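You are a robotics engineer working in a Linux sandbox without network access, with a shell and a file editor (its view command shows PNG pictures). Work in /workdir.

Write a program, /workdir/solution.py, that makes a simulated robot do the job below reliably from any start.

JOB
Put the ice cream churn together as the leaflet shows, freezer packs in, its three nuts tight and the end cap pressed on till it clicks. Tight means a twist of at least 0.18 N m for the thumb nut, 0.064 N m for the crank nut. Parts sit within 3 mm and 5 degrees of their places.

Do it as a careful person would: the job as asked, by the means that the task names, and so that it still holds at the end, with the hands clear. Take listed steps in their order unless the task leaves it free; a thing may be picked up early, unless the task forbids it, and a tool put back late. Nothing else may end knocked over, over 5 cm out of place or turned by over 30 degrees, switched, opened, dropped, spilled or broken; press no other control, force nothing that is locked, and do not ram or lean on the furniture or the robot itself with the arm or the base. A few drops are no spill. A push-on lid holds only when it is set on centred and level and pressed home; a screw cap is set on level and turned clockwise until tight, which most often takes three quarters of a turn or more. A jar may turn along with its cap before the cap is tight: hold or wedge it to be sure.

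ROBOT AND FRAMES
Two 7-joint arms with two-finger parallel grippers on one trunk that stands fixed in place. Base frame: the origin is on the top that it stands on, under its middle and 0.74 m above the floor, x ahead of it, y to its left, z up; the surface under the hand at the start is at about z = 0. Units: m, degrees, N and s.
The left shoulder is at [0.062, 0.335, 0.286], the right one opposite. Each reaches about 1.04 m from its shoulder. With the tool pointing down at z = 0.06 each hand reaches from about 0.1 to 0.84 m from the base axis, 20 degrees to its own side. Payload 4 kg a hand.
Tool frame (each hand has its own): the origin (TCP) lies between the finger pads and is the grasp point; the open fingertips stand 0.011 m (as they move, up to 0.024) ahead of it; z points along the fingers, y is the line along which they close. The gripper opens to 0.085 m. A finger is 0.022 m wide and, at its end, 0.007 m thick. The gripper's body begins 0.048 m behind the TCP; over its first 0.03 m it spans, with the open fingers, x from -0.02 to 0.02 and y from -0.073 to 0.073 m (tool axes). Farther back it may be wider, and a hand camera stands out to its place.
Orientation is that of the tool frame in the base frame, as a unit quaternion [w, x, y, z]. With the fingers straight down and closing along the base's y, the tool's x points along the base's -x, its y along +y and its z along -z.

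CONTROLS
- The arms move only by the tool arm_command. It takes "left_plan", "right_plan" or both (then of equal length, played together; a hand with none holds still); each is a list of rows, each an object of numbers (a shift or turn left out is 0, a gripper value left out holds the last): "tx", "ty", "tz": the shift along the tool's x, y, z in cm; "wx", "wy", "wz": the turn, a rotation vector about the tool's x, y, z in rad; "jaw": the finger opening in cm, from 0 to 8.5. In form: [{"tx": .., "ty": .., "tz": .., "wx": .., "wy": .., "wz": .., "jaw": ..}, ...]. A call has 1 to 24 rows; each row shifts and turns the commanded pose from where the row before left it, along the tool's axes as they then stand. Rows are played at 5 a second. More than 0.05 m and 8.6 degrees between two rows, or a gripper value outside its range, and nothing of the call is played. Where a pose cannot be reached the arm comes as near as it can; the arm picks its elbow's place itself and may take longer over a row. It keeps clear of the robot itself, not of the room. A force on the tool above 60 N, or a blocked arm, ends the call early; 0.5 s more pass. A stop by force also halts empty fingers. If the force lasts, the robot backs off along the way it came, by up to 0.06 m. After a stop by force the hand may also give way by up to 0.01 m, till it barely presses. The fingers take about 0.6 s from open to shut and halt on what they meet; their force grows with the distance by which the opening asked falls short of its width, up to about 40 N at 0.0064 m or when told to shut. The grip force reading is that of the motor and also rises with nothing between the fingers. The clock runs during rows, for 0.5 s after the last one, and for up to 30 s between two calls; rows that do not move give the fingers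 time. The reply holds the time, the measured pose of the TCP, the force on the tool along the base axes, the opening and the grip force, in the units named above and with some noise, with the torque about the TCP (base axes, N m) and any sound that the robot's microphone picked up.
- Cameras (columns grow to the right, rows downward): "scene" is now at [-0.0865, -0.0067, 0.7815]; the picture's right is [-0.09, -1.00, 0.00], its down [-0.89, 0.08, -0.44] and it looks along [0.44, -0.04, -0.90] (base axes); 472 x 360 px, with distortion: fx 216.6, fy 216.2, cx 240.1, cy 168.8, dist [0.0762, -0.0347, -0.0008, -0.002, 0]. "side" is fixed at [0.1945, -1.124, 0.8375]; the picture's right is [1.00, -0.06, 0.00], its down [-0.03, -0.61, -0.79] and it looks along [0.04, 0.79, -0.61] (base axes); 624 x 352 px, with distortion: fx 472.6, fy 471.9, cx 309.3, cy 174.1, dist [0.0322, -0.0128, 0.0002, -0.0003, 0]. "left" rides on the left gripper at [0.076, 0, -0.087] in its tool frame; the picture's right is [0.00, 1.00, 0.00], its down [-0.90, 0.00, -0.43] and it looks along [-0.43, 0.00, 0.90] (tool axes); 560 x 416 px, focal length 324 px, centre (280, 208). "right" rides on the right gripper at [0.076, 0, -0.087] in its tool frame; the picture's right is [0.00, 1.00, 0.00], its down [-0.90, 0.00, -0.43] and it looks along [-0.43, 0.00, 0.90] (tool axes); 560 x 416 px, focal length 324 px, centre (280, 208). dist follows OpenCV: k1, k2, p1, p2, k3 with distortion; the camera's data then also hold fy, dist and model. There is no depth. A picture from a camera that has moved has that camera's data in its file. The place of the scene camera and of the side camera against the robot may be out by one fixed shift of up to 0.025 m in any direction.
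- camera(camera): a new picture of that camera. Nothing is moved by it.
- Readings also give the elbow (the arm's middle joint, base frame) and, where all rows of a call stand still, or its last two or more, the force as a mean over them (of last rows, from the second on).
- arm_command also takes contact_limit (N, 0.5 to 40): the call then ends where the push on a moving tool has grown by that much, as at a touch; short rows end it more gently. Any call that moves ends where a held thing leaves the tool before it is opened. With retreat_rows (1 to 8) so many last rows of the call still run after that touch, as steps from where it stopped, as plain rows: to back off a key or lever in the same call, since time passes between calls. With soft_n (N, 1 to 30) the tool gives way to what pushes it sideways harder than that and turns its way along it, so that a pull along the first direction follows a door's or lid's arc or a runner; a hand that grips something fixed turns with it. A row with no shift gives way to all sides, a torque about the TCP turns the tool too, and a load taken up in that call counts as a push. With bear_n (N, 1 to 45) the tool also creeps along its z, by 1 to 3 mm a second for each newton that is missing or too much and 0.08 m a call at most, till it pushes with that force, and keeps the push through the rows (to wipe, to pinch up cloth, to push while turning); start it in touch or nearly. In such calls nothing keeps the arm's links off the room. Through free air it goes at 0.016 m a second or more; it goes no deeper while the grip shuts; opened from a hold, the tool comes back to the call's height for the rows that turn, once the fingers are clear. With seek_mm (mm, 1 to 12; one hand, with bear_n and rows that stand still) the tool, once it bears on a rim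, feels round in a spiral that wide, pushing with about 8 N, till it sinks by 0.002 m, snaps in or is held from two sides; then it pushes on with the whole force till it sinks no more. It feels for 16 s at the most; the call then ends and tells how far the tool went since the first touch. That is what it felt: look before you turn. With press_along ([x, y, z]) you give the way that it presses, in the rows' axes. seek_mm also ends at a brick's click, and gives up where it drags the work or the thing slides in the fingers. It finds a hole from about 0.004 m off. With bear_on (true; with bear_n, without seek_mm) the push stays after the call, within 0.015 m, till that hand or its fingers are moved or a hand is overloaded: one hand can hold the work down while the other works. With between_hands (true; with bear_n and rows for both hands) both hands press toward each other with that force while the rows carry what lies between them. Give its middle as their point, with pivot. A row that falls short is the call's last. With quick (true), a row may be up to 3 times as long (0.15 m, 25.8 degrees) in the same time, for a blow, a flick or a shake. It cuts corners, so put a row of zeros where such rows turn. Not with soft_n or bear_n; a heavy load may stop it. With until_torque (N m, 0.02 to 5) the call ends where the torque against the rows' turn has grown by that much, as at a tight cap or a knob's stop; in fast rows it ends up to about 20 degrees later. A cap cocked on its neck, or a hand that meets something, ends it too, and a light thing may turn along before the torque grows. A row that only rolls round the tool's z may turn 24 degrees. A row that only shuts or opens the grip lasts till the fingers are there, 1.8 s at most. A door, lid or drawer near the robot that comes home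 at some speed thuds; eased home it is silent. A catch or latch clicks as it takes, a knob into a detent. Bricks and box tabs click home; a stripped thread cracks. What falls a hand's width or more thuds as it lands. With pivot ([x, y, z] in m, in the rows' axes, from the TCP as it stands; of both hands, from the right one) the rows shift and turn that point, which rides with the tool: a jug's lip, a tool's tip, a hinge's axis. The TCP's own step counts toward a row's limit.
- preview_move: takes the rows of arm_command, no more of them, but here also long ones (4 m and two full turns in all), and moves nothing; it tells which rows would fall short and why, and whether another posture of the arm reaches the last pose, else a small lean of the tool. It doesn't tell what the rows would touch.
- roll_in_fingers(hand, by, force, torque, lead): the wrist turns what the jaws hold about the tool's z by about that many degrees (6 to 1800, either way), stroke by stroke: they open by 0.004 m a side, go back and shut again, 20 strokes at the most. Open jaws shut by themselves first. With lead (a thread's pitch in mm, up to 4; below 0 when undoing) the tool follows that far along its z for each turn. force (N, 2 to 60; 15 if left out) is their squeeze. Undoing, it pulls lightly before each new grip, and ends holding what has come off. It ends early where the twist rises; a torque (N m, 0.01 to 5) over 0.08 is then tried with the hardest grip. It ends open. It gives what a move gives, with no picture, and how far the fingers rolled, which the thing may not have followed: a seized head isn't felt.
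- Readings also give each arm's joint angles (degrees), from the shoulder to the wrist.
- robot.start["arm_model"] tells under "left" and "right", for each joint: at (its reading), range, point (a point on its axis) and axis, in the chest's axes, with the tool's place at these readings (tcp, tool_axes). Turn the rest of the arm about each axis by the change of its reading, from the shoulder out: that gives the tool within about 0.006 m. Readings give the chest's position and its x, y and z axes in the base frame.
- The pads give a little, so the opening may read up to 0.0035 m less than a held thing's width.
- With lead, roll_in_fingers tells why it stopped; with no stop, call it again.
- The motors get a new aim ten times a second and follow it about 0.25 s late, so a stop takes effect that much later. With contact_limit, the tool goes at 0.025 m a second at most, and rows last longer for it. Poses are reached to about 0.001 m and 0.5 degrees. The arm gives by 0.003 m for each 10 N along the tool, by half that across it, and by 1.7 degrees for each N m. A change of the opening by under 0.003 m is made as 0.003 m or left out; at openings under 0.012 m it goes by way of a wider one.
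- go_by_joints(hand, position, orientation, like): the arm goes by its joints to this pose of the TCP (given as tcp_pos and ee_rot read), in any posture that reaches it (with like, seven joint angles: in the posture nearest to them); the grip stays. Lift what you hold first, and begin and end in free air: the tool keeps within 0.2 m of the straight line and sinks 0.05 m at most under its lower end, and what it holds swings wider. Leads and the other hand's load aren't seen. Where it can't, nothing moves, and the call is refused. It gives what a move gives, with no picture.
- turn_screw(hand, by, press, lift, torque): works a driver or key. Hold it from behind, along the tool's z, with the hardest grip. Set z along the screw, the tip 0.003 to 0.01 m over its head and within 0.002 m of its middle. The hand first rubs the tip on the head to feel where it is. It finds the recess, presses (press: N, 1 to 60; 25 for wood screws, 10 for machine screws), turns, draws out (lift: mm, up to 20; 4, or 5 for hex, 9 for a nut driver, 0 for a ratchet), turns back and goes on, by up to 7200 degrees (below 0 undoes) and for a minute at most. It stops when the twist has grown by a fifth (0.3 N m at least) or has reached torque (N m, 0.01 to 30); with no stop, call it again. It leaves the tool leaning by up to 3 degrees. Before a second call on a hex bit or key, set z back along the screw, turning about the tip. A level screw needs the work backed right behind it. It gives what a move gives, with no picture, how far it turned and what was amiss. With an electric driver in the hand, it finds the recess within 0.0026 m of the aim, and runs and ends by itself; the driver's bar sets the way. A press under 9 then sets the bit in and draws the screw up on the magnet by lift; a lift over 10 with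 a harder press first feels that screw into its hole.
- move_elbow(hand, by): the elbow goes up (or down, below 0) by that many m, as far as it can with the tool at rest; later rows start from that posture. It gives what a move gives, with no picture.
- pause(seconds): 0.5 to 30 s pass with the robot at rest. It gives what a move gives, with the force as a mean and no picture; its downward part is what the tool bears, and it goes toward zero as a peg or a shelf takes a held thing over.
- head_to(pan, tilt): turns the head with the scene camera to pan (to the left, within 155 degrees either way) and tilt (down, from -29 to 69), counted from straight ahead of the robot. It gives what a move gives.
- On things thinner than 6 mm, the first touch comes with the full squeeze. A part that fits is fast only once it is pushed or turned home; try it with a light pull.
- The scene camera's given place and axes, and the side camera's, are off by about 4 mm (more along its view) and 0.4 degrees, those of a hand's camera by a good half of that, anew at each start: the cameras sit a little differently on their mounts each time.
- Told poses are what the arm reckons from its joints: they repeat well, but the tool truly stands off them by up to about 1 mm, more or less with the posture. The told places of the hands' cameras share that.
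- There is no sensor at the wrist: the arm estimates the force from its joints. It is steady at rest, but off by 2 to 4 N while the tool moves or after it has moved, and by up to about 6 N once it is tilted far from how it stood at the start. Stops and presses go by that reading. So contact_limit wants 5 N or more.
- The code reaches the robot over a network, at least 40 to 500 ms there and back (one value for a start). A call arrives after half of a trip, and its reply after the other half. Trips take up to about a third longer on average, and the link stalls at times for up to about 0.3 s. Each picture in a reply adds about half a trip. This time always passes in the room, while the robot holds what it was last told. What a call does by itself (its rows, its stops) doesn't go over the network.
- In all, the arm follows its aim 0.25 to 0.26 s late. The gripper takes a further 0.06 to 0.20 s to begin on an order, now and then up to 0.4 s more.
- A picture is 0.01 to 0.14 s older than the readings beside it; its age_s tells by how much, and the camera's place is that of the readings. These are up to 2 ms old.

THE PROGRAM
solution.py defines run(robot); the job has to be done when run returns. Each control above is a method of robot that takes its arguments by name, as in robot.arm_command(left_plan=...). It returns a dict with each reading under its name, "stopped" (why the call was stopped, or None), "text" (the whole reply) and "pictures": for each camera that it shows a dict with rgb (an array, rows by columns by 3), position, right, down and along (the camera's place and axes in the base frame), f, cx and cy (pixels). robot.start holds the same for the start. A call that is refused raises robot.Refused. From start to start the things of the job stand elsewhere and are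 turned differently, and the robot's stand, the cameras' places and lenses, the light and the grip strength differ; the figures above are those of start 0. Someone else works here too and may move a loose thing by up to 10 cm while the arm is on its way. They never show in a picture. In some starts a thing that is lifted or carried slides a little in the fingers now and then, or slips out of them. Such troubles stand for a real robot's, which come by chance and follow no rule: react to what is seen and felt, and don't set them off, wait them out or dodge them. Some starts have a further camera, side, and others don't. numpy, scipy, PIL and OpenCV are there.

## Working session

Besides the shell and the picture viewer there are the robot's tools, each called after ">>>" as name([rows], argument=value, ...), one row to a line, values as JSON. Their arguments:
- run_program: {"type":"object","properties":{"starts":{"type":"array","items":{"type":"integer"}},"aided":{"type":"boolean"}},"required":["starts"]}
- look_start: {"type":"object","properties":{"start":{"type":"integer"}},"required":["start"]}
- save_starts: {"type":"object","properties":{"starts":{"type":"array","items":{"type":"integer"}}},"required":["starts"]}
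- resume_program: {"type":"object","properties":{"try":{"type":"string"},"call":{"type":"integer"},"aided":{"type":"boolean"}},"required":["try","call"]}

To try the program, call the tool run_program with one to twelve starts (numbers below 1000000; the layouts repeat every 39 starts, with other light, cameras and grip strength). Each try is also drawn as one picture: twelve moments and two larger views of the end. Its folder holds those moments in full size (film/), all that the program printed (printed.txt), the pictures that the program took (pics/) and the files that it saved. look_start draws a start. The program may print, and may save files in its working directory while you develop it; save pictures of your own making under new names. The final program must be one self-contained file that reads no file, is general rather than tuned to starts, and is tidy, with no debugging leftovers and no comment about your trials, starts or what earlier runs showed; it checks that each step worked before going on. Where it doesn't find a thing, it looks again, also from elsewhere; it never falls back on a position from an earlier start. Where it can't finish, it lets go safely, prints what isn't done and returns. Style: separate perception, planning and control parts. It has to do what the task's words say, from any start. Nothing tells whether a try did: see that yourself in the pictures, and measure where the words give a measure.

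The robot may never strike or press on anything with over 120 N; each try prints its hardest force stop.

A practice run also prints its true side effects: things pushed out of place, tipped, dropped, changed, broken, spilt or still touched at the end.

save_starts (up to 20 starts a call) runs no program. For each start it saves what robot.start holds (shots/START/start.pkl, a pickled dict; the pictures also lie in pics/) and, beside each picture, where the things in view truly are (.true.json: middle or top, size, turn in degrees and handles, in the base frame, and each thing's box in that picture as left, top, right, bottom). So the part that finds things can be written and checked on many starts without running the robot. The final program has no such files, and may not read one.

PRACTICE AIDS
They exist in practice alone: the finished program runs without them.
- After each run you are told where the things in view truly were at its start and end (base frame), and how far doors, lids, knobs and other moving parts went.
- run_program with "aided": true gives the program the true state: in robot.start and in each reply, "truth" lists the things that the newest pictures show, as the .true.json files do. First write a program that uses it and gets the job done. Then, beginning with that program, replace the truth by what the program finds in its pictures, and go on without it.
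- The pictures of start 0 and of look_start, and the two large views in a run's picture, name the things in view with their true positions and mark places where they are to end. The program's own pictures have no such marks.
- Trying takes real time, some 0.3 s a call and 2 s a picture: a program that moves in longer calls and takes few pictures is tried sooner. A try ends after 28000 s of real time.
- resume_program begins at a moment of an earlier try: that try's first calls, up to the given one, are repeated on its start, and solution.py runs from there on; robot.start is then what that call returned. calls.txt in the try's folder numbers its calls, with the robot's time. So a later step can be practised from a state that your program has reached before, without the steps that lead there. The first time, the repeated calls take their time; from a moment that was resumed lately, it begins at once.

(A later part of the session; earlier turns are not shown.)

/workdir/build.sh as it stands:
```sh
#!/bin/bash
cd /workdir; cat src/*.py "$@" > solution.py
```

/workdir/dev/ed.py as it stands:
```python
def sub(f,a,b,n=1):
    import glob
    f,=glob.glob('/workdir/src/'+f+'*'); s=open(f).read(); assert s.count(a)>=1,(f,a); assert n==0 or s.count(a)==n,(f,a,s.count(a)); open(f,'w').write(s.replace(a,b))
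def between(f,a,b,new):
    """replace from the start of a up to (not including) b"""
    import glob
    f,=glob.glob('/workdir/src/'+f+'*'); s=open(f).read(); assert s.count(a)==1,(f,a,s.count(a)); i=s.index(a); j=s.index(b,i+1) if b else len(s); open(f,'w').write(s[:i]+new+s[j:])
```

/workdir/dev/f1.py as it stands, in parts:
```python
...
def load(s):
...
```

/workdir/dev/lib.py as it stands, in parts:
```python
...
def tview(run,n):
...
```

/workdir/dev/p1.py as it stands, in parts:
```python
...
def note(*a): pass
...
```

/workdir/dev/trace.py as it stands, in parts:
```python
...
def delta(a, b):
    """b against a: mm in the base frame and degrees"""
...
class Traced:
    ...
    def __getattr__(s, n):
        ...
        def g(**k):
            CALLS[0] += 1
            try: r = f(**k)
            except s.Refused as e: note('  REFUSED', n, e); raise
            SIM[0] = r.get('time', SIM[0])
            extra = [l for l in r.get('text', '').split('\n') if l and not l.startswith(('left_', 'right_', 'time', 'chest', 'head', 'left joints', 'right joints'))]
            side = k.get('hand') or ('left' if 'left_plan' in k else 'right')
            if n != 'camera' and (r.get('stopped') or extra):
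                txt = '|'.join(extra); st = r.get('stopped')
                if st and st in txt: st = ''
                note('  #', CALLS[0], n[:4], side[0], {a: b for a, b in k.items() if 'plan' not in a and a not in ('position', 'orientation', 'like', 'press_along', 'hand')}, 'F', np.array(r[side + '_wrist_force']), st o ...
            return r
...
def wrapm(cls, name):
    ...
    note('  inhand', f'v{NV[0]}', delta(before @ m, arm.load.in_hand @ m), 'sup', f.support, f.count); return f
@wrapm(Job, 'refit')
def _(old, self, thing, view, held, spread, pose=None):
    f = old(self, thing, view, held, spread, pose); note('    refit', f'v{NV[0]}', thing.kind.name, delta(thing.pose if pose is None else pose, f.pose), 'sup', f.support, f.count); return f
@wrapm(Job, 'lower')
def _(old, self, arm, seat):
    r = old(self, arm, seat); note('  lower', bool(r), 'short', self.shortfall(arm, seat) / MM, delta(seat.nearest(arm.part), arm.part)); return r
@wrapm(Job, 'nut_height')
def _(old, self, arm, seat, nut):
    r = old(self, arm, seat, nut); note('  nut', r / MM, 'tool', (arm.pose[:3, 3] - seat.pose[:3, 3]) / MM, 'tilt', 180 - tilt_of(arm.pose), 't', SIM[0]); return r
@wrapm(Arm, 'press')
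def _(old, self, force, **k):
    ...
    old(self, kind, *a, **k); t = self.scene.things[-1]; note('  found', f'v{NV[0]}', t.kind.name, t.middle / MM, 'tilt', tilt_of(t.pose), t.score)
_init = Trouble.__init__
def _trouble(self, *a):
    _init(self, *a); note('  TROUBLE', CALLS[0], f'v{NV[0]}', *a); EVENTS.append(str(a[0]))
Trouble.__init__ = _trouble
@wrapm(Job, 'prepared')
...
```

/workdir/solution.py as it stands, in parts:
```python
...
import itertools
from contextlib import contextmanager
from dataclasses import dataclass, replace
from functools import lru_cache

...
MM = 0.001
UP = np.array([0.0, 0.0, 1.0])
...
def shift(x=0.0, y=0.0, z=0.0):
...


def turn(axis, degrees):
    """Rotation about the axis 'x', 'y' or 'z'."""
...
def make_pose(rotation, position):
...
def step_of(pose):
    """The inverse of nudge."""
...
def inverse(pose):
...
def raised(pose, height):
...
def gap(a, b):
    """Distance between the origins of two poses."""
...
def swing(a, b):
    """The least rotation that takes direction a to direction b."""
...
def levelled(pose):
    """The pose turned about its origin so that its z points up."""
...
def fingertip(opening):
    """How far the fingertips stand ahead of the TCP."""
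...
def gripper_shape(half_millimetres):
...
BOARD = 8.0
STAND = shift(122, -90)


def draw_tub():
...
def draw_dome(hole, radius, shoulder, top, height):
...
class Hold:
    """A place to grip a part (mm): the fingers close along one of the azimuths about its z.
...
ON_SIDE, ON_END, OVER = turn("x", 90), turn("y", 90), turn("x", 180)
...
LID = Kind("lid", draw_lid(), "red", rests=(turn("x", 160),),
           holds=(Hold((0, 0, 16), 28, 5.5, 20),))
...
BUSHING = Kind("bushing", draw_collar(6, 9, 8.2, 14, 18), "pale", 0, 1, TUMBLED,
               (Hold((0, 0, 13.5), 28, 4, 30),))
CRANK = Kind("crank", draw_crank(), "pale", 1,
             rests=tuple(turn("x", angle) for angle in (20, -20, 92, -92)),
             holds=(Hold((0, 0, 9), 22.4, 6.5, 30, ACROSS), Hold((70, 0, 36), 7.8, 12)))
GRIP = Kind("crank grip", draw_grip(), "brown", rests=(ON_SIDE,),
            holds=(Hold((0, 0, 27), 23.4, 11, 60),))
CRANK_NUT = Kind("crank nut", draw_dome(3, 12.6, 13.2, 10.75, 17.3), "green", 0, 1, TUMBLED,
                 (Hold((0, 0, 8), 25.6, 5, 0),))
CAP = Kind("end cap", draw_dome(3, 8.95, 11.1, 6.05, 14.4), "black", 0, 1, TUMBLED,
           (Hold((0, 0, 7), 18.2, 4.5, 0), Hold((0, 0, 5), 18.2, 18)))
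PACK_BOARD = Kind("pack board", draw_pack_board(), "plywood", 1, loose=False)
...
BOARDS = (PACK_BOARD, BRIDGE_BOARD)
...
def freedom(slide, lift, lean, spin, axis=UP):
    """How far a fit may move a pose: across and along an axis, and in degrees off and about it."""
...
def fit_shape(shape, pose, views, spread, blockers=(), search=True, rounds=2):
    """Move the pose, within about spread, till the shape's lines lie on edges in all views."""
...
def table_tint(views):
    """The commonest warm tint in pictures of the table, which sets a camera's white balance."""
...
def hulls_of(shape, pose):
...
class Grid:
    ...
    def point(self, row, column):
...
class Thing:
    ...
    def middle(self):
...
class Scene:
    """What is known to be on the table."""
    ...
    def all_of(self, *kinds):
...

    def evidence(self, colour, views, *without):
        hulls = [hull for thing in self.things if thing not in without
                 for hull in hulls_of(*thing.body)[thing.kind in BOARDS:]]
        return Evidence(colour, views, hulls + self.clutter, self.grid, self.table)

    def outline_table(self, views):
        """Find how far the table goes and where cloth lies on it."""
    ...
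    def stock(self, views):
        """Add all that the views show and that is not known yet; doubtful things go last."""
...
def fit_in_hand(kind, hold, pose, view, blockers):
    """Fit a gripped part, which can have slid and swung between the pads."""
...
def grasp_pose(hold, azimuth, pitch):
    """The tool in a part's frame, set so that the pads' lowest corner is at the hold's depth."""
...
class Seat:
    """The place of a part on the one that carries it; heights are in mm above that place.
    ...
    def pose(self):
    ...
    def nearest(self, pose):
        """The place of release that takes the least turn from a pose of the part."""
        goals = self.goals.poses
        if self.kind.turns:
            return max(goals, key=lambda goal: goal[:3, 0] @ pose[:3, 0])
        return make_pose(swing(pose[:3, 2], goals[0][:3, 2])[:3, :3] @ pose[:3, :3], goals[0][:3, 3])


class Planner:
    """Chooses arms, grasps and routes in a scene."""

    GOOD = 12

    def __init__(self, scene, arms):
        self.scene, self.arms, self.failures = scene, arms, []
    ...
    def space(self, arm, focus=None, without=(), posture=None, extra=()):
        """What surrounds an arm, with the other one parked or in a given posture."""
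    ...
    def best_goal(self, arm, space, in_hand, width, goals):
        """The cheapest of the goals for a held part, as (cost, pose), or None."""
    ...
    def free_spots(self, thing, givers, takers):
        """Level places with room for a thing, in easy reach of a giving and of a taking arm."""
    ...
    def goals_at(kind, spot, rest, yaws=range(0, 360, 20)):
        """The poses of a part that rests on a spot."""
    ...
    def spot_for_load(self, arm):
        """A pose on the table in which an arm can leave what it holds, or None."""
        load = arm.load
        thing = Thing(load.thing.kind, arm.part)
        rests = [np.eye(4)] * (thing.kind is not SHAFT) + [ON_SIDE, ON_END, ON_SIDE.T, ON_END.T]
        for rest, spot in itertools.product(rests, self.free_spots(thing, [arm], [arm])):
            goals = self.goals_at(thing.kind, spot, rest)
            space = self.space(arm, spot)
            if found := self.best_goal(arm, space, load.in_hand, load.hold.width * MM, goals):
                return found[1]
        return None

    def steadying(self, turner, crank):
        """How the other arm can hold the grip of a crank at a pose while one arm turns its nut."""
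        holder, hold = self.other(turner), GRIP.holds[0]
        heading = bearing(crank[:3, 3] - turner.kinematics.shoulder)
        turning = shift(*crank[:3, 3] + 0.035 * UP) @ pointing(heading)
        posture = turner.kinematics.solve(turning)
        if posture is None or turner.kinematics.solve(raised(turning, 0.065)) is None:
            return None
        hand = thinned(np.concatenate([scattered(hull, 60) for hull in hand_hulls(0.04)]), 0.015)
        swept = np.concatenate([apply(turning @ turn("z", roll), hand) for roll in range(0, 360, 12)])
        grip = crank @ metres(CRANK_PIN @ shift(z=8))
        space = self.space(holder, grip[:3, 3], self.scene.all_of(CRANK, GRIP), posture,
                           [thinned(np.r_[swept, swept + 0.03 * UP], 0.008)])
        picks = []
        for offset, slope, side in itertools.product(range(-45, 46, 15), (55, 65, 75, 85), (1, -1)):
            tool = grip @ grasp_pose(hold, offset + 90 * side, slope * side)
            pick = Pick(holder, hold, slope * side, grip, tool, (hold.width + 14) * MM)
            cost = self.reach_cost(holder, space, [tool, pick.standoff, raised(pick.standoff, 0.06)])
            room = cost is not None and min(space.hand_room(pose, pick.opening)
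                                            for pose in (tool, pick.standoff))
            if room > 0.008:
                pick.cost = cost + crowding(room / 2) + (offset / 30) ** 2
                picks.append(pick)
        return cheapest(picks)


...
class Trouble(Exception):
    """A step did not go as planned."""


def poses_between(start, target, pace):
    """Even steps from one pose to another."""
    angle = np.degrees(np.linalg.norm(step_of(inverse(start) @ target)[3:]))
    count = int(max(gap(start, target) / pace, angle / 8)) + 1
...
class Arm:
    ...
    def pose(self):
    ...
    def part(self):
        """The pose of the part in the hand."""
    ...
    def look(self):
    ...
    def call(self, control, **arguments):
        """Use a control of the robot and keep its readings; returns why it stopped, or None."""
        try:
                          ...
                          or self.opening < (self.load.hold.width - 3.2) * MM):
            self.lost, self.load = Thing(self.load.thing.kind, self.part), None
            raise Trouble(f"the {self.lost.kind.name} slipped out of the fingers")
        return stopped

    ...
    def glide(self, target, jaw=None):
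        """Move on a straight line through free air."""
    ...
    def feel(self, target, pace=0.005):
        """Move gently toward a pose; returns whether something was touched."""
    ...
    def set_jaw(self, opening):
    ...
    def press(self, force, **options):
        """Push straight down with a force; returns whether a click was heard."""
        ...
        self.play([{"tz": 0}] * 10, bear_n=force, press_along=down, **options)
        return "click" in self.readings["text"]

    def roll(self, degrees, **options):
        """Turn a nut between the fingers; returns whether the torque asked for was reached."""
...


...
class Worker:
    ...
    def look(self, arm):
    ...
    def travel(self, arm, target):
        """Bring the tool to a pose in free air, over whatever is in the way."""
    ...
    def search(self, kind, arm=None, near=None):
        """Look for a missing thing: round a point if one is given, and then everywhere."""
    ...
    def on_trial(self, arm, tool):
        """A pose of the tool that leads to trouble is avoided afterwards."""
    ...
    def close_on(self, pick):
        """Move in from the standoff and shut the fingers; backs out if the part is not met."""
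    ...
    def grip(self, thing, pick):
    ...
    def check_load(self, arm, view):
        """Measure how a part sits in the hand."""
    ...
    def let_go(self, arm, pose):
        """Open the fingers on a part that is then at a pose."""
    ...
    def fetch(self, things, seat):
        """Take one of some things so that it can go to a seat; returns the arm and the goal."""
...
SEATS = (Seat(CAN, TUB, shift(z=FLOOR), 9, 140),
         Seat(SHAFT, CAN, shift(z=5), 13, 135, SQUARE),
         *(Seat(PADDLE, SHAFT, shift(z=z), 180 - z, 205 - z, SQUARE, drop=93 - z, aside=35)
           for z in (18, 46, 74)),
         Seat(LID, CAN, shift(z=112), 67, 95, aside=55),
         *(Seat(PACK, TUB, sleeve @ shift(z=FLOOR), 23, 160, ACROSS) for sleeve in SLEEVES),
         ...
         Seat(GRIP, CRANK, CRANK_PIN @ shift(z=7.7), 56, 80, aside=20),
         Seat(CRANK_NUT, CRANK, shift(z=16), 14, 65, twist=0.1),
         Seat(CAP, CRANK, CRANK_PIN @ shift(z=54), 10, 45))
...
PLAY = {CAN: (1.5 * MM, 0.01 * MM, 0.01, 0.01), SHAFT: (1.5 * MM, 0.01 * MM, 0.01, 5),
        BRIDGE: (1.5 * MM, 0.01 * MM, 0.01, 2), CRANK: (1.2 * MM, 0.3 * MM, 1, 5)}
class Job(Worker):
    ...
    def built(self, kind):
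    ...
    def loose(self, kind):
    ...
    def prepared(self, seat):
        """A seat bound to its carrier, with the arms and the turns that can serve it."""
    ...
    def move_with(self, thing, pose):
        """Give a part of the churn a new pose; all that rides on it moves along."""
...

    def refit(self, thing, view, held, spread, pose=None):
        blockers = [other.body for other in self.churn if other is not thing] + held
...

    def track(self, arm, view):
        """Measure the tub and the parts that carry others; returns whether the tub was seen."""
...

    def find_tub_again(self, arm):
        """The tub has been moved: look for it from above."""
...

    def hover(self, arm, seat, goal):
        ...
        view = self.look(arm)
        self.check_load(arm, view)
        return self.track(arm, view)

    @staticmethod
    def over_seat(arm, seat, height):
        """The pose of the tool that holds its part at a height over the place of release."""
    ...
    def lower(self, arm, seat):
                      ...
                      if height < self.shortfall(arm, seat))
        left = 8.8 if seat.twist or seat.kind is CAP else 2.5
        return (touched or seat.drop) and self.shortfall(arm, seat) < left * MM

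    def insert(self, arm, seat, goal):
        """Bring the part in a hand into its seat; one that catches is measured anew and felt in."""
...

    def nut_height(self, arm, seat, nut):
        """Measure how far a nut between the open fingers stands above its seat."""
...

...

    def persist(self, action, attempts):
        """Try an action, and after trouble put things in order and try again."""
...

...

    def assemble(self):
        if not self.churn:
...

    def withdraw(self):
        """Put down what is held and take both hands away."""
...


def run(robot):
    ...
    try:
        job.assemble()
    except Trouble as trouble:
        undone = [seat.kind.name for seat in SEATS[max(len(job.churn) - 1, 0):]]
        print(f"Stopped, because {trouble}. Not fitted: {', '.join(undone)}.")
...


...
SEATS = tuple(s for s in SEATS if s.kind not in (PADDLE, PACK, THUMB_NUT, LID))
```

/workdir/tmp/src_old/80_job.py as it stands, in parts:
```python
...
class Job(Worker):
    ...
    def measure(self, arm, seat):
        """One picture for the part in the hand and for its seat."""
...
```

```bash
cd /workdir; grep -B14 "lower False" runs/013_start{0,3,11}/log.txt | grep -v "refit.*\(can\|tub\)" | cut -c11-170 | head -30;  grep -A14 "lower False" runs/013_start{0,3,11}/log.txt | grep -v "refit.*\(can\|tub\)" | cut -c11-170 | head -30
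```

```text
tart0/log.txt-    refit v25 bridge [-0.2 0.6 0.0][-0.0 0.0 -0.1] sup 0.843 362
tart0/log.txt-    refit v25 bridge [0.3 0.1 0.8][0.1 -0.2 0.0] sup 0.852 363
tart0/log.txt-== step 4 bushing call 93 t 194 real 336 rss 206
tart0/log.txt-  plan left [234.6 -377.3 17.0] pitch 10 hold 0 cost 1.72 final 0.5s
tart0/log.txt-  update v26 bushing True [-0.9 -1.5 0.0][0.0 0.0 0.0] tilt 0.000314 score 0.901
tart0/log.txt-  plan left [233.7 -378.8 17.0] pitch 10 hold 0 cost 1.62 final 0.4s
tart0/log.txt-  close left w 28.1
tart0/log.txt-  grip 101 w 28.1 [-0.1 -0.5 0.4][-0.1 -0.3 0.3]
tart0/log.txt-  inhand v27 [0.0 -0.0 -0.8][0.0 -2.4 -0.0] sup 0.73 169
tart0/log.txt-    refit v27 shaft [0.5 0.4 0.0][-0.0 -0.0 2.1] sup 0.732 76
tart0/log.txt-    refit v27 bridge [-0.2 0.2 0.0][0.0 -0.0 0.1] sup 0.78 498
tart0/log.txt-  # 109 arm_ l {'contact_limit': 7} F [-0.6 1.9 1.4]  stopped in row 4 (left hand): the force on the tool changed by as much as was asked; the com
tart0/log.txt:  lower False short 6.88 [0.1 -0.5 6.9][-0.0 0.1 0.0]

tart11/log.txt-stock tub:0.77 leaflet:0.87 pack board:0.61 bridge board:0.76 can:0.93 freezer pack:0.81/41deg freezer pack:0.73 freezer pack:0.68 freezer pack:0
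tart11/log.txt-== step 1 can call 29 t 56 real 145 rss 200
tart11/log.txt-  plan left [456.6 555.4 67.0] pitch 0 hold 4 cost 0.804 final 0.5s
tart11/log.txt-  update v13 can True [-0.1 -0.0 -0.0][-0.0 0.0 -0.0] tilt 0.000544 score 0.88
tart11/log.txt-  plan left [456.6 555.4 67.0] pitch 0 hold 4 cost 0.421 final 0.6s
tart11/log.txt-  close left w 4.1
tart11/log.txt-  grip 38 w 4.1 [0.3 -0.1 0.3][-0.2 -0.1 0.0]
tart11/log.txt-  inhand v14 [-0.1 -0.9 0.2][0.2 -0.0 0.0] sup 0.763 448
tart11/log.txt-  # 46 arm_ l {'contact_limit': 7} F [0.2 -1.1 -1.8]  stopped in row 2 (left hand): the force on the tool changed by as much as was asked; the co
tart11/log.txt:  lower False short 6.93 [-0.1 1.0 6.9][0.4 0.2 -0.0]
tart0/log.txt:  lower False short 6.88 [0.1 -0.5 6.9][-0.0 0.1 0.0]
tart0/log.txt-  inhand v28 [0.1 0.0 -0.1][0.0 -0.9 0.0] sup 0.745 169
tart0/log.txt-    refit v28 shaft [-0.0 -0.2 -0.0][-0.0 -0.0 -2.7] sup 0.798 65
tart0/log.txt-    refit v28 bridge [0.1 -0.1 0.0][0.0 0.0 -0.0] sup 0.815 491
tart0/log.txt-  # 117 arm_ l {'contact_limit': 7} F [0.1 0.0 1.7]  stopped in row 8 (left hand): the force on the tool changed by as much as was asked; the comm
tart0/log.txt-  lower True short 0.854 [0.6 -0.4 0.9][-0.2 -0.3 -0.0]
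tart0/log.txt-  inhand v29 [-0.0 0.0 -0.3][-0.0 -0.3 -0.0] sup 0.854 136
tart0/log.txt-    refit v30 shaft [-0.1 0.2 0.0][-0.0 -0.0 0.2] sup 0.718 111
tart0/log.txt-    refit v30 bridge [0.5 -0.1 0.0][0.0 -0.0 -0.1] sup 0.821 422
tart0/log.txt-    refit v30 bushing [0.7 -0.1 1.1][-0.0 0.0 -0.0] sup 0.886 105
tart0/log.txt-== step 5 crank call 121 t 242 real 418 rss 206

tart11/log.txt:  lower False short 6.93 [-0.1 1.0 6.9][0.4 0.2 -0.0]
tart11/log.txt-  inhand v15 [0.2 -0.5 6.6][0.3 0.1 -0.0] sup 0.835 432
tart11/log.txt-  # 55 arm_ l {'contact_limit': 7} F [-0.3 -0.5 -2.0]  stopped in row 5 (left hand): the force on the tool changed by as much as was asked; the c
tart11/log.txt-  lower True short 0.475 [1.0 -0.4 0.5][-0.2 -0.1 -0.0]
tart11/log.txt-  inhand v16 [0.0 -0.1 -0.1][0.1 -0.2 -0.0] sup 0.886 377
tart11/log.txt-== step 2 shaft call 59 t 147 real 274 rss 210
tart11/log.txt-  plan left [461.8 350.6 101.0] pitch 0 hold 0 cost 0.244 final 0.3s
tart11/log.txt-  update v18 shaft True [-0.3 0.2 -0.0][0.0 0.0 2.0] tilt 0.000435 score 0.731
tart11/log.txt-  plan left [461.5 350.8 101.0] pitch 0 hold 0 cost 0.329 final 0.2s
tart11/log.txt-  close left w 8.1
tart11/log.txt-  grip 65 w 8.1 [-0.0 -0.0 0.4][-0.0 0.0 -0.2]
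```

```bash
cd /workdir/dev; python - <<'E'
from ed import *
sub('45','''        hulls = [hull for thing in self.things if thing not in without
                 for hull in hulls_of(*thing.body)[thing.kind in BOARDS:]]
''','''        """Evidence of a colour beside the known things; a board hides only other boards."""
        hulls = [hull for thing in self.things
                 for hull in hulls_of(*thing.body)[thing.kind in BOARDS and colour != "plywood":]]
''')
sub('45','def evidence(self, colour, views, *without):','def evidence(self, colour, views):')
sub('25','draw_dome(3, 8.95, 11.1, 6.05, 14.4)','draw_dome(3, 8.82, 11, 5.96, 14.2)')
sub('25','(Hold((0, 0, 7), 18.2, 4.5, 0), Hold((0, 0, 5), 18.2, 18))','(Hold((0, 0, 7), 18.1, 4.5, 0), Hold((0, 0, 5), 18.1, 18))')
sub('25','holds=(Hold((0, 0, 27), 23.4, 11, 60),))','holds=(Hold((0, 0, 27), 23.4, 11, 60), Hold((0, 0, 38), 22.6, 4), Hold((0, 0, 8), 22.6, 18)))')
sub('70','''            self.lost, self.load = Thing(self.load.thing.kind, self.part), None
''','''            self.load.thing.pose = self.part
            self.lost, self.load = self.load.thing, None
''')
sub('70','''        return "click" in self.readings["text"]''','''        return any(sound in self.readings["text"] for sound in ("snap", "click"))''')
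between('70','    def roll(self',None,'''    def roll(self, degrees, torque):
        """Turn a nut between the fingers; returns the degrees and whether the torque was reached."""
        stopped = self.call(self.robot.roll_in_fingers, hand=self.side, by=degrees, force=15,
                            torque=torque, lead=float(np.sign(degrees) * THREAD / MM))
        rolled = np.copysign(self.readings.get("fingers rolled", degrees), degrees)
        return rolled, "torque asked for" in (stopped or "")
''')
sub('25','STAND = shift(122, -90)\n','STAND = shift(122, -90)\nTHREAD = 1 * MM\n')
between('60','        for rest, spot in itertools.product(rests, self.free_spots','    def steadying','''        spots = self.free_spots(thing, [arm], [arm])[:6]
        for drop, rest, spot in itertools.product((0, 0.006, 0.02), rests, spots):
            goals = self.goals_at(thing.kind, spot + drop * UP, rest)
            if found := self.best_goal(arm, self.space(arm, spot), load.in_hand,
                                       load.hold.width * MM, goals):
                return found[1]
        return None

''')
sub('80','Seat(CRANK_NUT, CRANK, shift(z=16), 14, 65, twist=0.1)','Seat(CRANK_NUT, CRANK, shift(z=17.5), 12.5, 63, twist=0.1)')
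between('80','    def refit(self','    def find_tub_again','''    def refit(self, arm, view, thing, spread, pose=None):
        """Fit a part of the churn to a view of a hand, starting from its own or from a given pose."""
        other = self.other(arm)
        blockers = [part.body for part in self.churn if part is not thing]
        blockers.append((gripper_shape(round(2 * other.opening / MM)), other.pose))
        if arm.load:
            blockers.append((arm.load.thing.kind.shape, view.tool @ arm.load.in_hand))
        return fit_shape(thing.kind.shape, thing.pose if pose is None else pose, [view], spread,
                         blockers)

    def track_tub(self, arm, view):
        """Measure the tub; returns whether it was seen."""
        fit = self.refit(arm, view, self.churn[0], freedom(3 * MM, 0.01 * MM, 0.01, 2))
        if fit.support > 0.55:
            self.move_with(self.churn[0], fit.pose)
        return fit.support > 0.55

    def track_carriers(self, arm, view):
        """Measure the parts that carry others; the crank may have turned by any angle."""
        for thing in [thing for thing in self.churn if thing.kind in PLAY]:
            spread = freedom(*PLAY[thing.kind])
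            fit = self.refit(arm, view, thing, spread)
            if thing.kind is CRANK and fit.support < 0.55:
                fit = max((self.refit(arm, view, thing, spread, thing.pose @ turn("z", yaw))
                           for yaw in range(0, 360, 12)),
                          key=lambda fit: fit.support * (fit.count > 60))
            if fit.support > 0.55 and fit.count > 25:
                self.move_with(thing, fit.pose)

''')
sub('80','''        self.check_load(arm, view)
        return self.track(arm, view)
''','''        self.check_load(arm, view)
        seen = self.track_tub(arm, view)
        self.track_carriers(arm, view)
        return seen
''')
sub('80','left = 8.8 if seat.twist or seat.kind is CAP else 2.5','left = 8.8 if seat.twist else 2.5')
between('80','    def nut_height(self','    def persist','''    def measure(self, arm, seat, thing, lift):
        """Fit a part that has been let go at its seat, or within about lift of its height."""
        view = self.look(arm)
        self.track_tub(arm, view)
        self.track_carriers(arm, view)
        spread = freedom(1.5 * MM, lift, 2, 2 if thing.kind.turns else 0.01)
        return self.refit(arm, view, thing, spread, seat.place(thing.pose))

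    def has_dropped_in(self, arm, seat):
        """Whether a part that has just slipped out of a hand has fallen into its seat."""
        thing = arm.lost
        if np.linalg.norm((thing.pose - seat.pose)[:2, 3]) > 0.008:
            return False
        arm.feel(raised(arm.pose, max(0.05 - seat.height(thing.pose), 0.02)))
        arm.set_jaw(0.05)
        fit = self.measure(arm, seat, thing, 4 * MM)
        if fit.support < 0.58 or seat.height(fit.pose) > (9.5 if seat.twist else 3.5) * MM:
            return False
        thing.pose, arm.lost = fit.pose, None
        self.scene.things.append(thing)
        return True

    @staticmethod
    def plumb(arm, point):
        """The hand's pose made upright and brought to a point."""
        return make_pose((levelled(arm.pose @ OVER) @ OVER)[:3, :3], point)

    def screw(self, arm, seat, nut):
        """Turn a nut that rests on its thread down till it is tight."""
        height, was_tight = seat.height(nut.pose), False
        grasp = grasp_pose(nut.kind.holds[0], 0, 0)[2, 3]
        for _ in range(12):
            if arm.opening > (nut.kind.holds[0].width + 3) * MM:
                self.track_tub(arm, self.look(arm))
                arm.feel(self.plumb(arm, seat.pose[:3, 3] + (height + grasp) * UP))
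            rolled, tight = arm.roll(90 if was_tight else 540, seat.twist)
            if tight and was_tight:
                nut.pose = raised(seat.pose, height)
                if height < 3.5 * MM or seat.height(self.measure(arm, seat, nut, 3 * MM).pose) < 0.003:
                    nut.pose = seat.pose
                    return
                rolled, tight = arm.roll(-300, 2 * seat.twist)[0], False
            height, was_tight = max(height - rolled / 360 * THREAD, 0), tight
        raise Failure(f"the {nut.kind.name} does not get tight")

    @contextmanager
    def crank_held(self, arm):
        """The crank would turn along with its nut, so the other hand forks its grip."""
        for attempt in range(3):
            hold = self.planner.steadying(arm, self.built(CRANK).pose)
            if hold is None:
                raise Trouble("the crank cannot be held")
            try:
                with self.on_trial(hold.arm, hold.tool):
                    hold.arm.set_jaw(hold.opening)
                    self.travel(hold.arm, hold.standoff)
                    self.close_on(hold)
                break
            except Trouble:
                if attempt == 2:
                    raise
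        hold.arm.set_jaw(hold.arm.opening + 3.2 * MM)
        try:
            yield
        finally:
            hold.arm.set_jaw(hold.opening)
            hold.arm.glide(hold.standoff)

    def tighten(self, arm, seat, nut):
        """Make a nut tight that has been set on its thread."""
        with self.crank_held(arm) if seat.kind is CRANK_NUT else nullcontext():
            if arm.load:
                nut.pose, arm.load = arm.part, None
                self.scene.things.append(nut)
            try:
                self.screw(arm, seat, nut)
            except Trouble as trouble:
                raise Failure(trouble) from trouble

    def snap_on(self, arm, seat, cap):
        """Press the cap that rests on its pin with the shut fingers, till it clicks."""
        if arm.load:
            self.let_go(arm, seat.pose)
        top = seat.pose[:3, 3] + (cap.kind.shape.high[2] + fingertip(0)) * UP
        for _ in range(2):
            arm.glide(self.plumb(arm, top + 0.012 * UP))
            arm.set_jaw(0)
            arm.feel(self.plumb(arm, top - 0.006 * UP), 0.002)
            if any(arm.press(force) for force in (20, 32, 45)):
                return
        raise Failure("the end cap does not click")

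    def install(self, seat):
        """Fetch a part, fit it, fasten it, draw the hand back and look at the result."""
        if not self.loose(seat.kind):
            self.search(seat.kind)
        arm, goal = self.fetch(self.loose(seat.kind), seat)
        thing = arm.load.thing
        try:
            self.insert(arm, seat, goal)
        except Trouble:
            if not (arm.lost and self.has_dropped_in(arm, seat)):
                raise
        if seat.twist:
            self.tighten(arm, seat, thing)
        elif seat.kind is CAP:
            self.snap_on(arm, seat, thing)
        elif arm.load:
            if seat.kind is LID:
                arm.press(20)
            self.let_go(arm, seat.place(arm.part))
        self.churn.append(thing)
        arm.glide(raised(arm.pose, 0.05))
        self.confirm(arm, seat, thing)

    def confirm(self, arm, seat, thing):
        """A part that is seen to stand off its seat counts as loose again."""
        fit = self.measure(arm, seat, thing, 3 * MM)
        fastened = seat.twist or seat.kind is CAP
        if not fastened and fit.support > 0.65 and fit.count > 60 and seat.height(fit.pose) > 4 * MM:
            thing.pose = fit.pose
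            self.churn.remove(thing)
            raise Trouble(f"the {thing.kind.name} is not down in its place")

''')
between('80','    def assemble(self','    def withdraw','''    def install_next(self, count):
        """Fit the next part, unless the churn already has count parts."""
        if len(self.churn) < count:
            self.install(self.prepared(SEATS[len(self.churn) - 1]))

    def assemble(self):
        if not self.churn:
            self.persist(self.begin, 2)
        while len(self.churn) <= len(SEATS):
            self.persist(partial(self.install_next, len(self.churn) + 1), 8)

''')
sub('80','''    except Trouble as trouble:
        undone''','''    except (Trouble, Failure) as trouble:
        undone''')
sub('70','''    """A step did not go as planned."""
''','''    """A step did not go as planned."""


class Failure(Exception):
    """A step went wrong in a way that another try would not mend."""
''')
sub('00','from contextlib import contextmanager','from contextlib import contextmanager, nullcontext')
sub('00','from functools import lru_cache','from functools import lru_cache, partial')
sub('60','''        return make_pose(swing(pose[:3, 2], goals[0][:3, 2])[:3, :3] @ pose[:3, :3], goals[0][:3, 3])
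''','''        return make_pose(swing(pose[:3, 2], goals[0][:3, 2])[:3, :3] @ pose[:3, :3], goals[0][:3, 3])

    def place(self, pose):
        """Where a part comes to rest that is let go in about a pose."""
        return self.nearest(pose) @ shift(z=-self.drop * MM)

    def height(self, pose):
        return pose[2, 3] - self.pose[2, 3]
''')
s=open('trace.py').read()
a=s.index("@wrapm(Job, 'refit')"); b=s.index("@wrapm(Job, 'lower')")
s=s[:a]+'''@wrapm(Job, 'refit')
def _(old, self, arm, view, thing, spread, pose=None):
    f = old(self, arm, view, thing, spread, pose)
    if pose is None: note('    refit', f'v{NV[0]}', thing.kind.name, delta(thing.pose, f.pose), 'sup', f.support, f.count)
    return f
@wrapm(Job, 'measure')
def _(old, self, arm, seat, thing, lift):
    f = old(self, arm, seat, thing, lift); note('  measure', f'v{NV[0]}', thing.kind.name, delta(seat.place(thing.pose), f.pose), 'sup', f.support, f.count); return f
'''+s[b:]
a=s.index("@wrapm(Job, 'nut_height')"); b=s.index("@wrapm(Arm, 'press')")
s=s[:a]+'''@wrapm(Arm, 'roll')
def _(old, self, *a):
    before = self.pose; r = old(self, *a); note('  roll', r, 'fingers rolled' in self.readings, delta(before, self.pose), 'z', self.pose[2, 3] / MM, 't', SIM[0]); return r
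@wrapm(Arm, 'swing_to')
def _(old, self, joints):
    try: old(self, joints)
    except Trouble: note('  swing', self.side, self.joints, joints); raise
'''+s[b:]
s=s.replace("if n != 'camera' and (r.get('stopped') or extra):","if n != 'camera' and (r.get('stopped') or extra) and not (n[0] == 'r' and len(extra) == 2 and k['by'] == 540):")
s=s.replace("Trouble.__init__ = _trouble","Trouble.__init__ = Failure.__init__ = _trouble").replace("_init = Trouble.__init__\n","_init = Exception.__init__\n")
open('trace.py','w').write(s)
E
cd ..; ./build.sh dev/trace.py; python -m pyflakes solution.py 2>&1 | head; cd tmp; python -c "
import sys; sys.path.insert(0,'..'); import solution"; cd ../dev; export OMP_NUM_THREADS=1 OPENBLAS_NUM_THREADS=1; python - <<'E'
from p1 import *
for run,n in(('013_start3',47),('013_start3',50),('013_start0',52),('013_start6',51),('013_start11',50),('013_start11',53),('013_start5',51)):
    v=tview(run,n); f=fit_in_hand(CAP,CAP.holds[0],v.load.pose,v,[t.body for t in v.things if gap(t.pose,v.tool)<.3]); m=shift(z=.007)
    print(run,(step_of(inverse(v.tool)@f.pose@m)-step_of(inverse(v.tool)@v.load.pose@m))[:3]*1000,f.support)
vs=[tview('013_start8',n) for n in range(1,13)]
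for v in vs: v.tint=table_tint([u for u in vs if u.side==v.side])
sc=Scene(); sc.outline_table(vs); sc.stock(vs); print([(t.kind.name,t.middle.round(3),round(t.score,2)) for t in sc.all_of(*BOARDS,BUSHING,CRANK_NUT)])
E
```

```text
python3.13: No module named pyflakes
013_start3 [-0.7254  0.0442 -0.2729] 0.6784137243488418
013_start3 [-0.1336  0.0205 -0.1271] 0.6878617788815207
013_start0 [ 0.2266  0.0026 -0.9419] 0.8229341281861458
013_start6 [ 0.3636  0.0052 -0.6868] 0.8034602481965649
013_start11 [ 0.0231 -0.0912 -0.6861] 0.848718915503648
013_start11 [-0.0676 -0.0413 -0.1302] 0.8069564795521528
013_start5 [ 0.5586  0.029  -0.5474] 0.8247959324829446
[('pack board', array([0.341, 0.251, 0.016]), np.float64(0.69)), ('bridge board', array([ 0.326, -0.314,  0.009]), np.float64(0.69)), ('crank nut', array([ 0.184, -0.456,  0.013]), np.float64(0.77)), ('bushing', array([ 0.213, -0.438,  0.017]), np.float64(0.78))]
```

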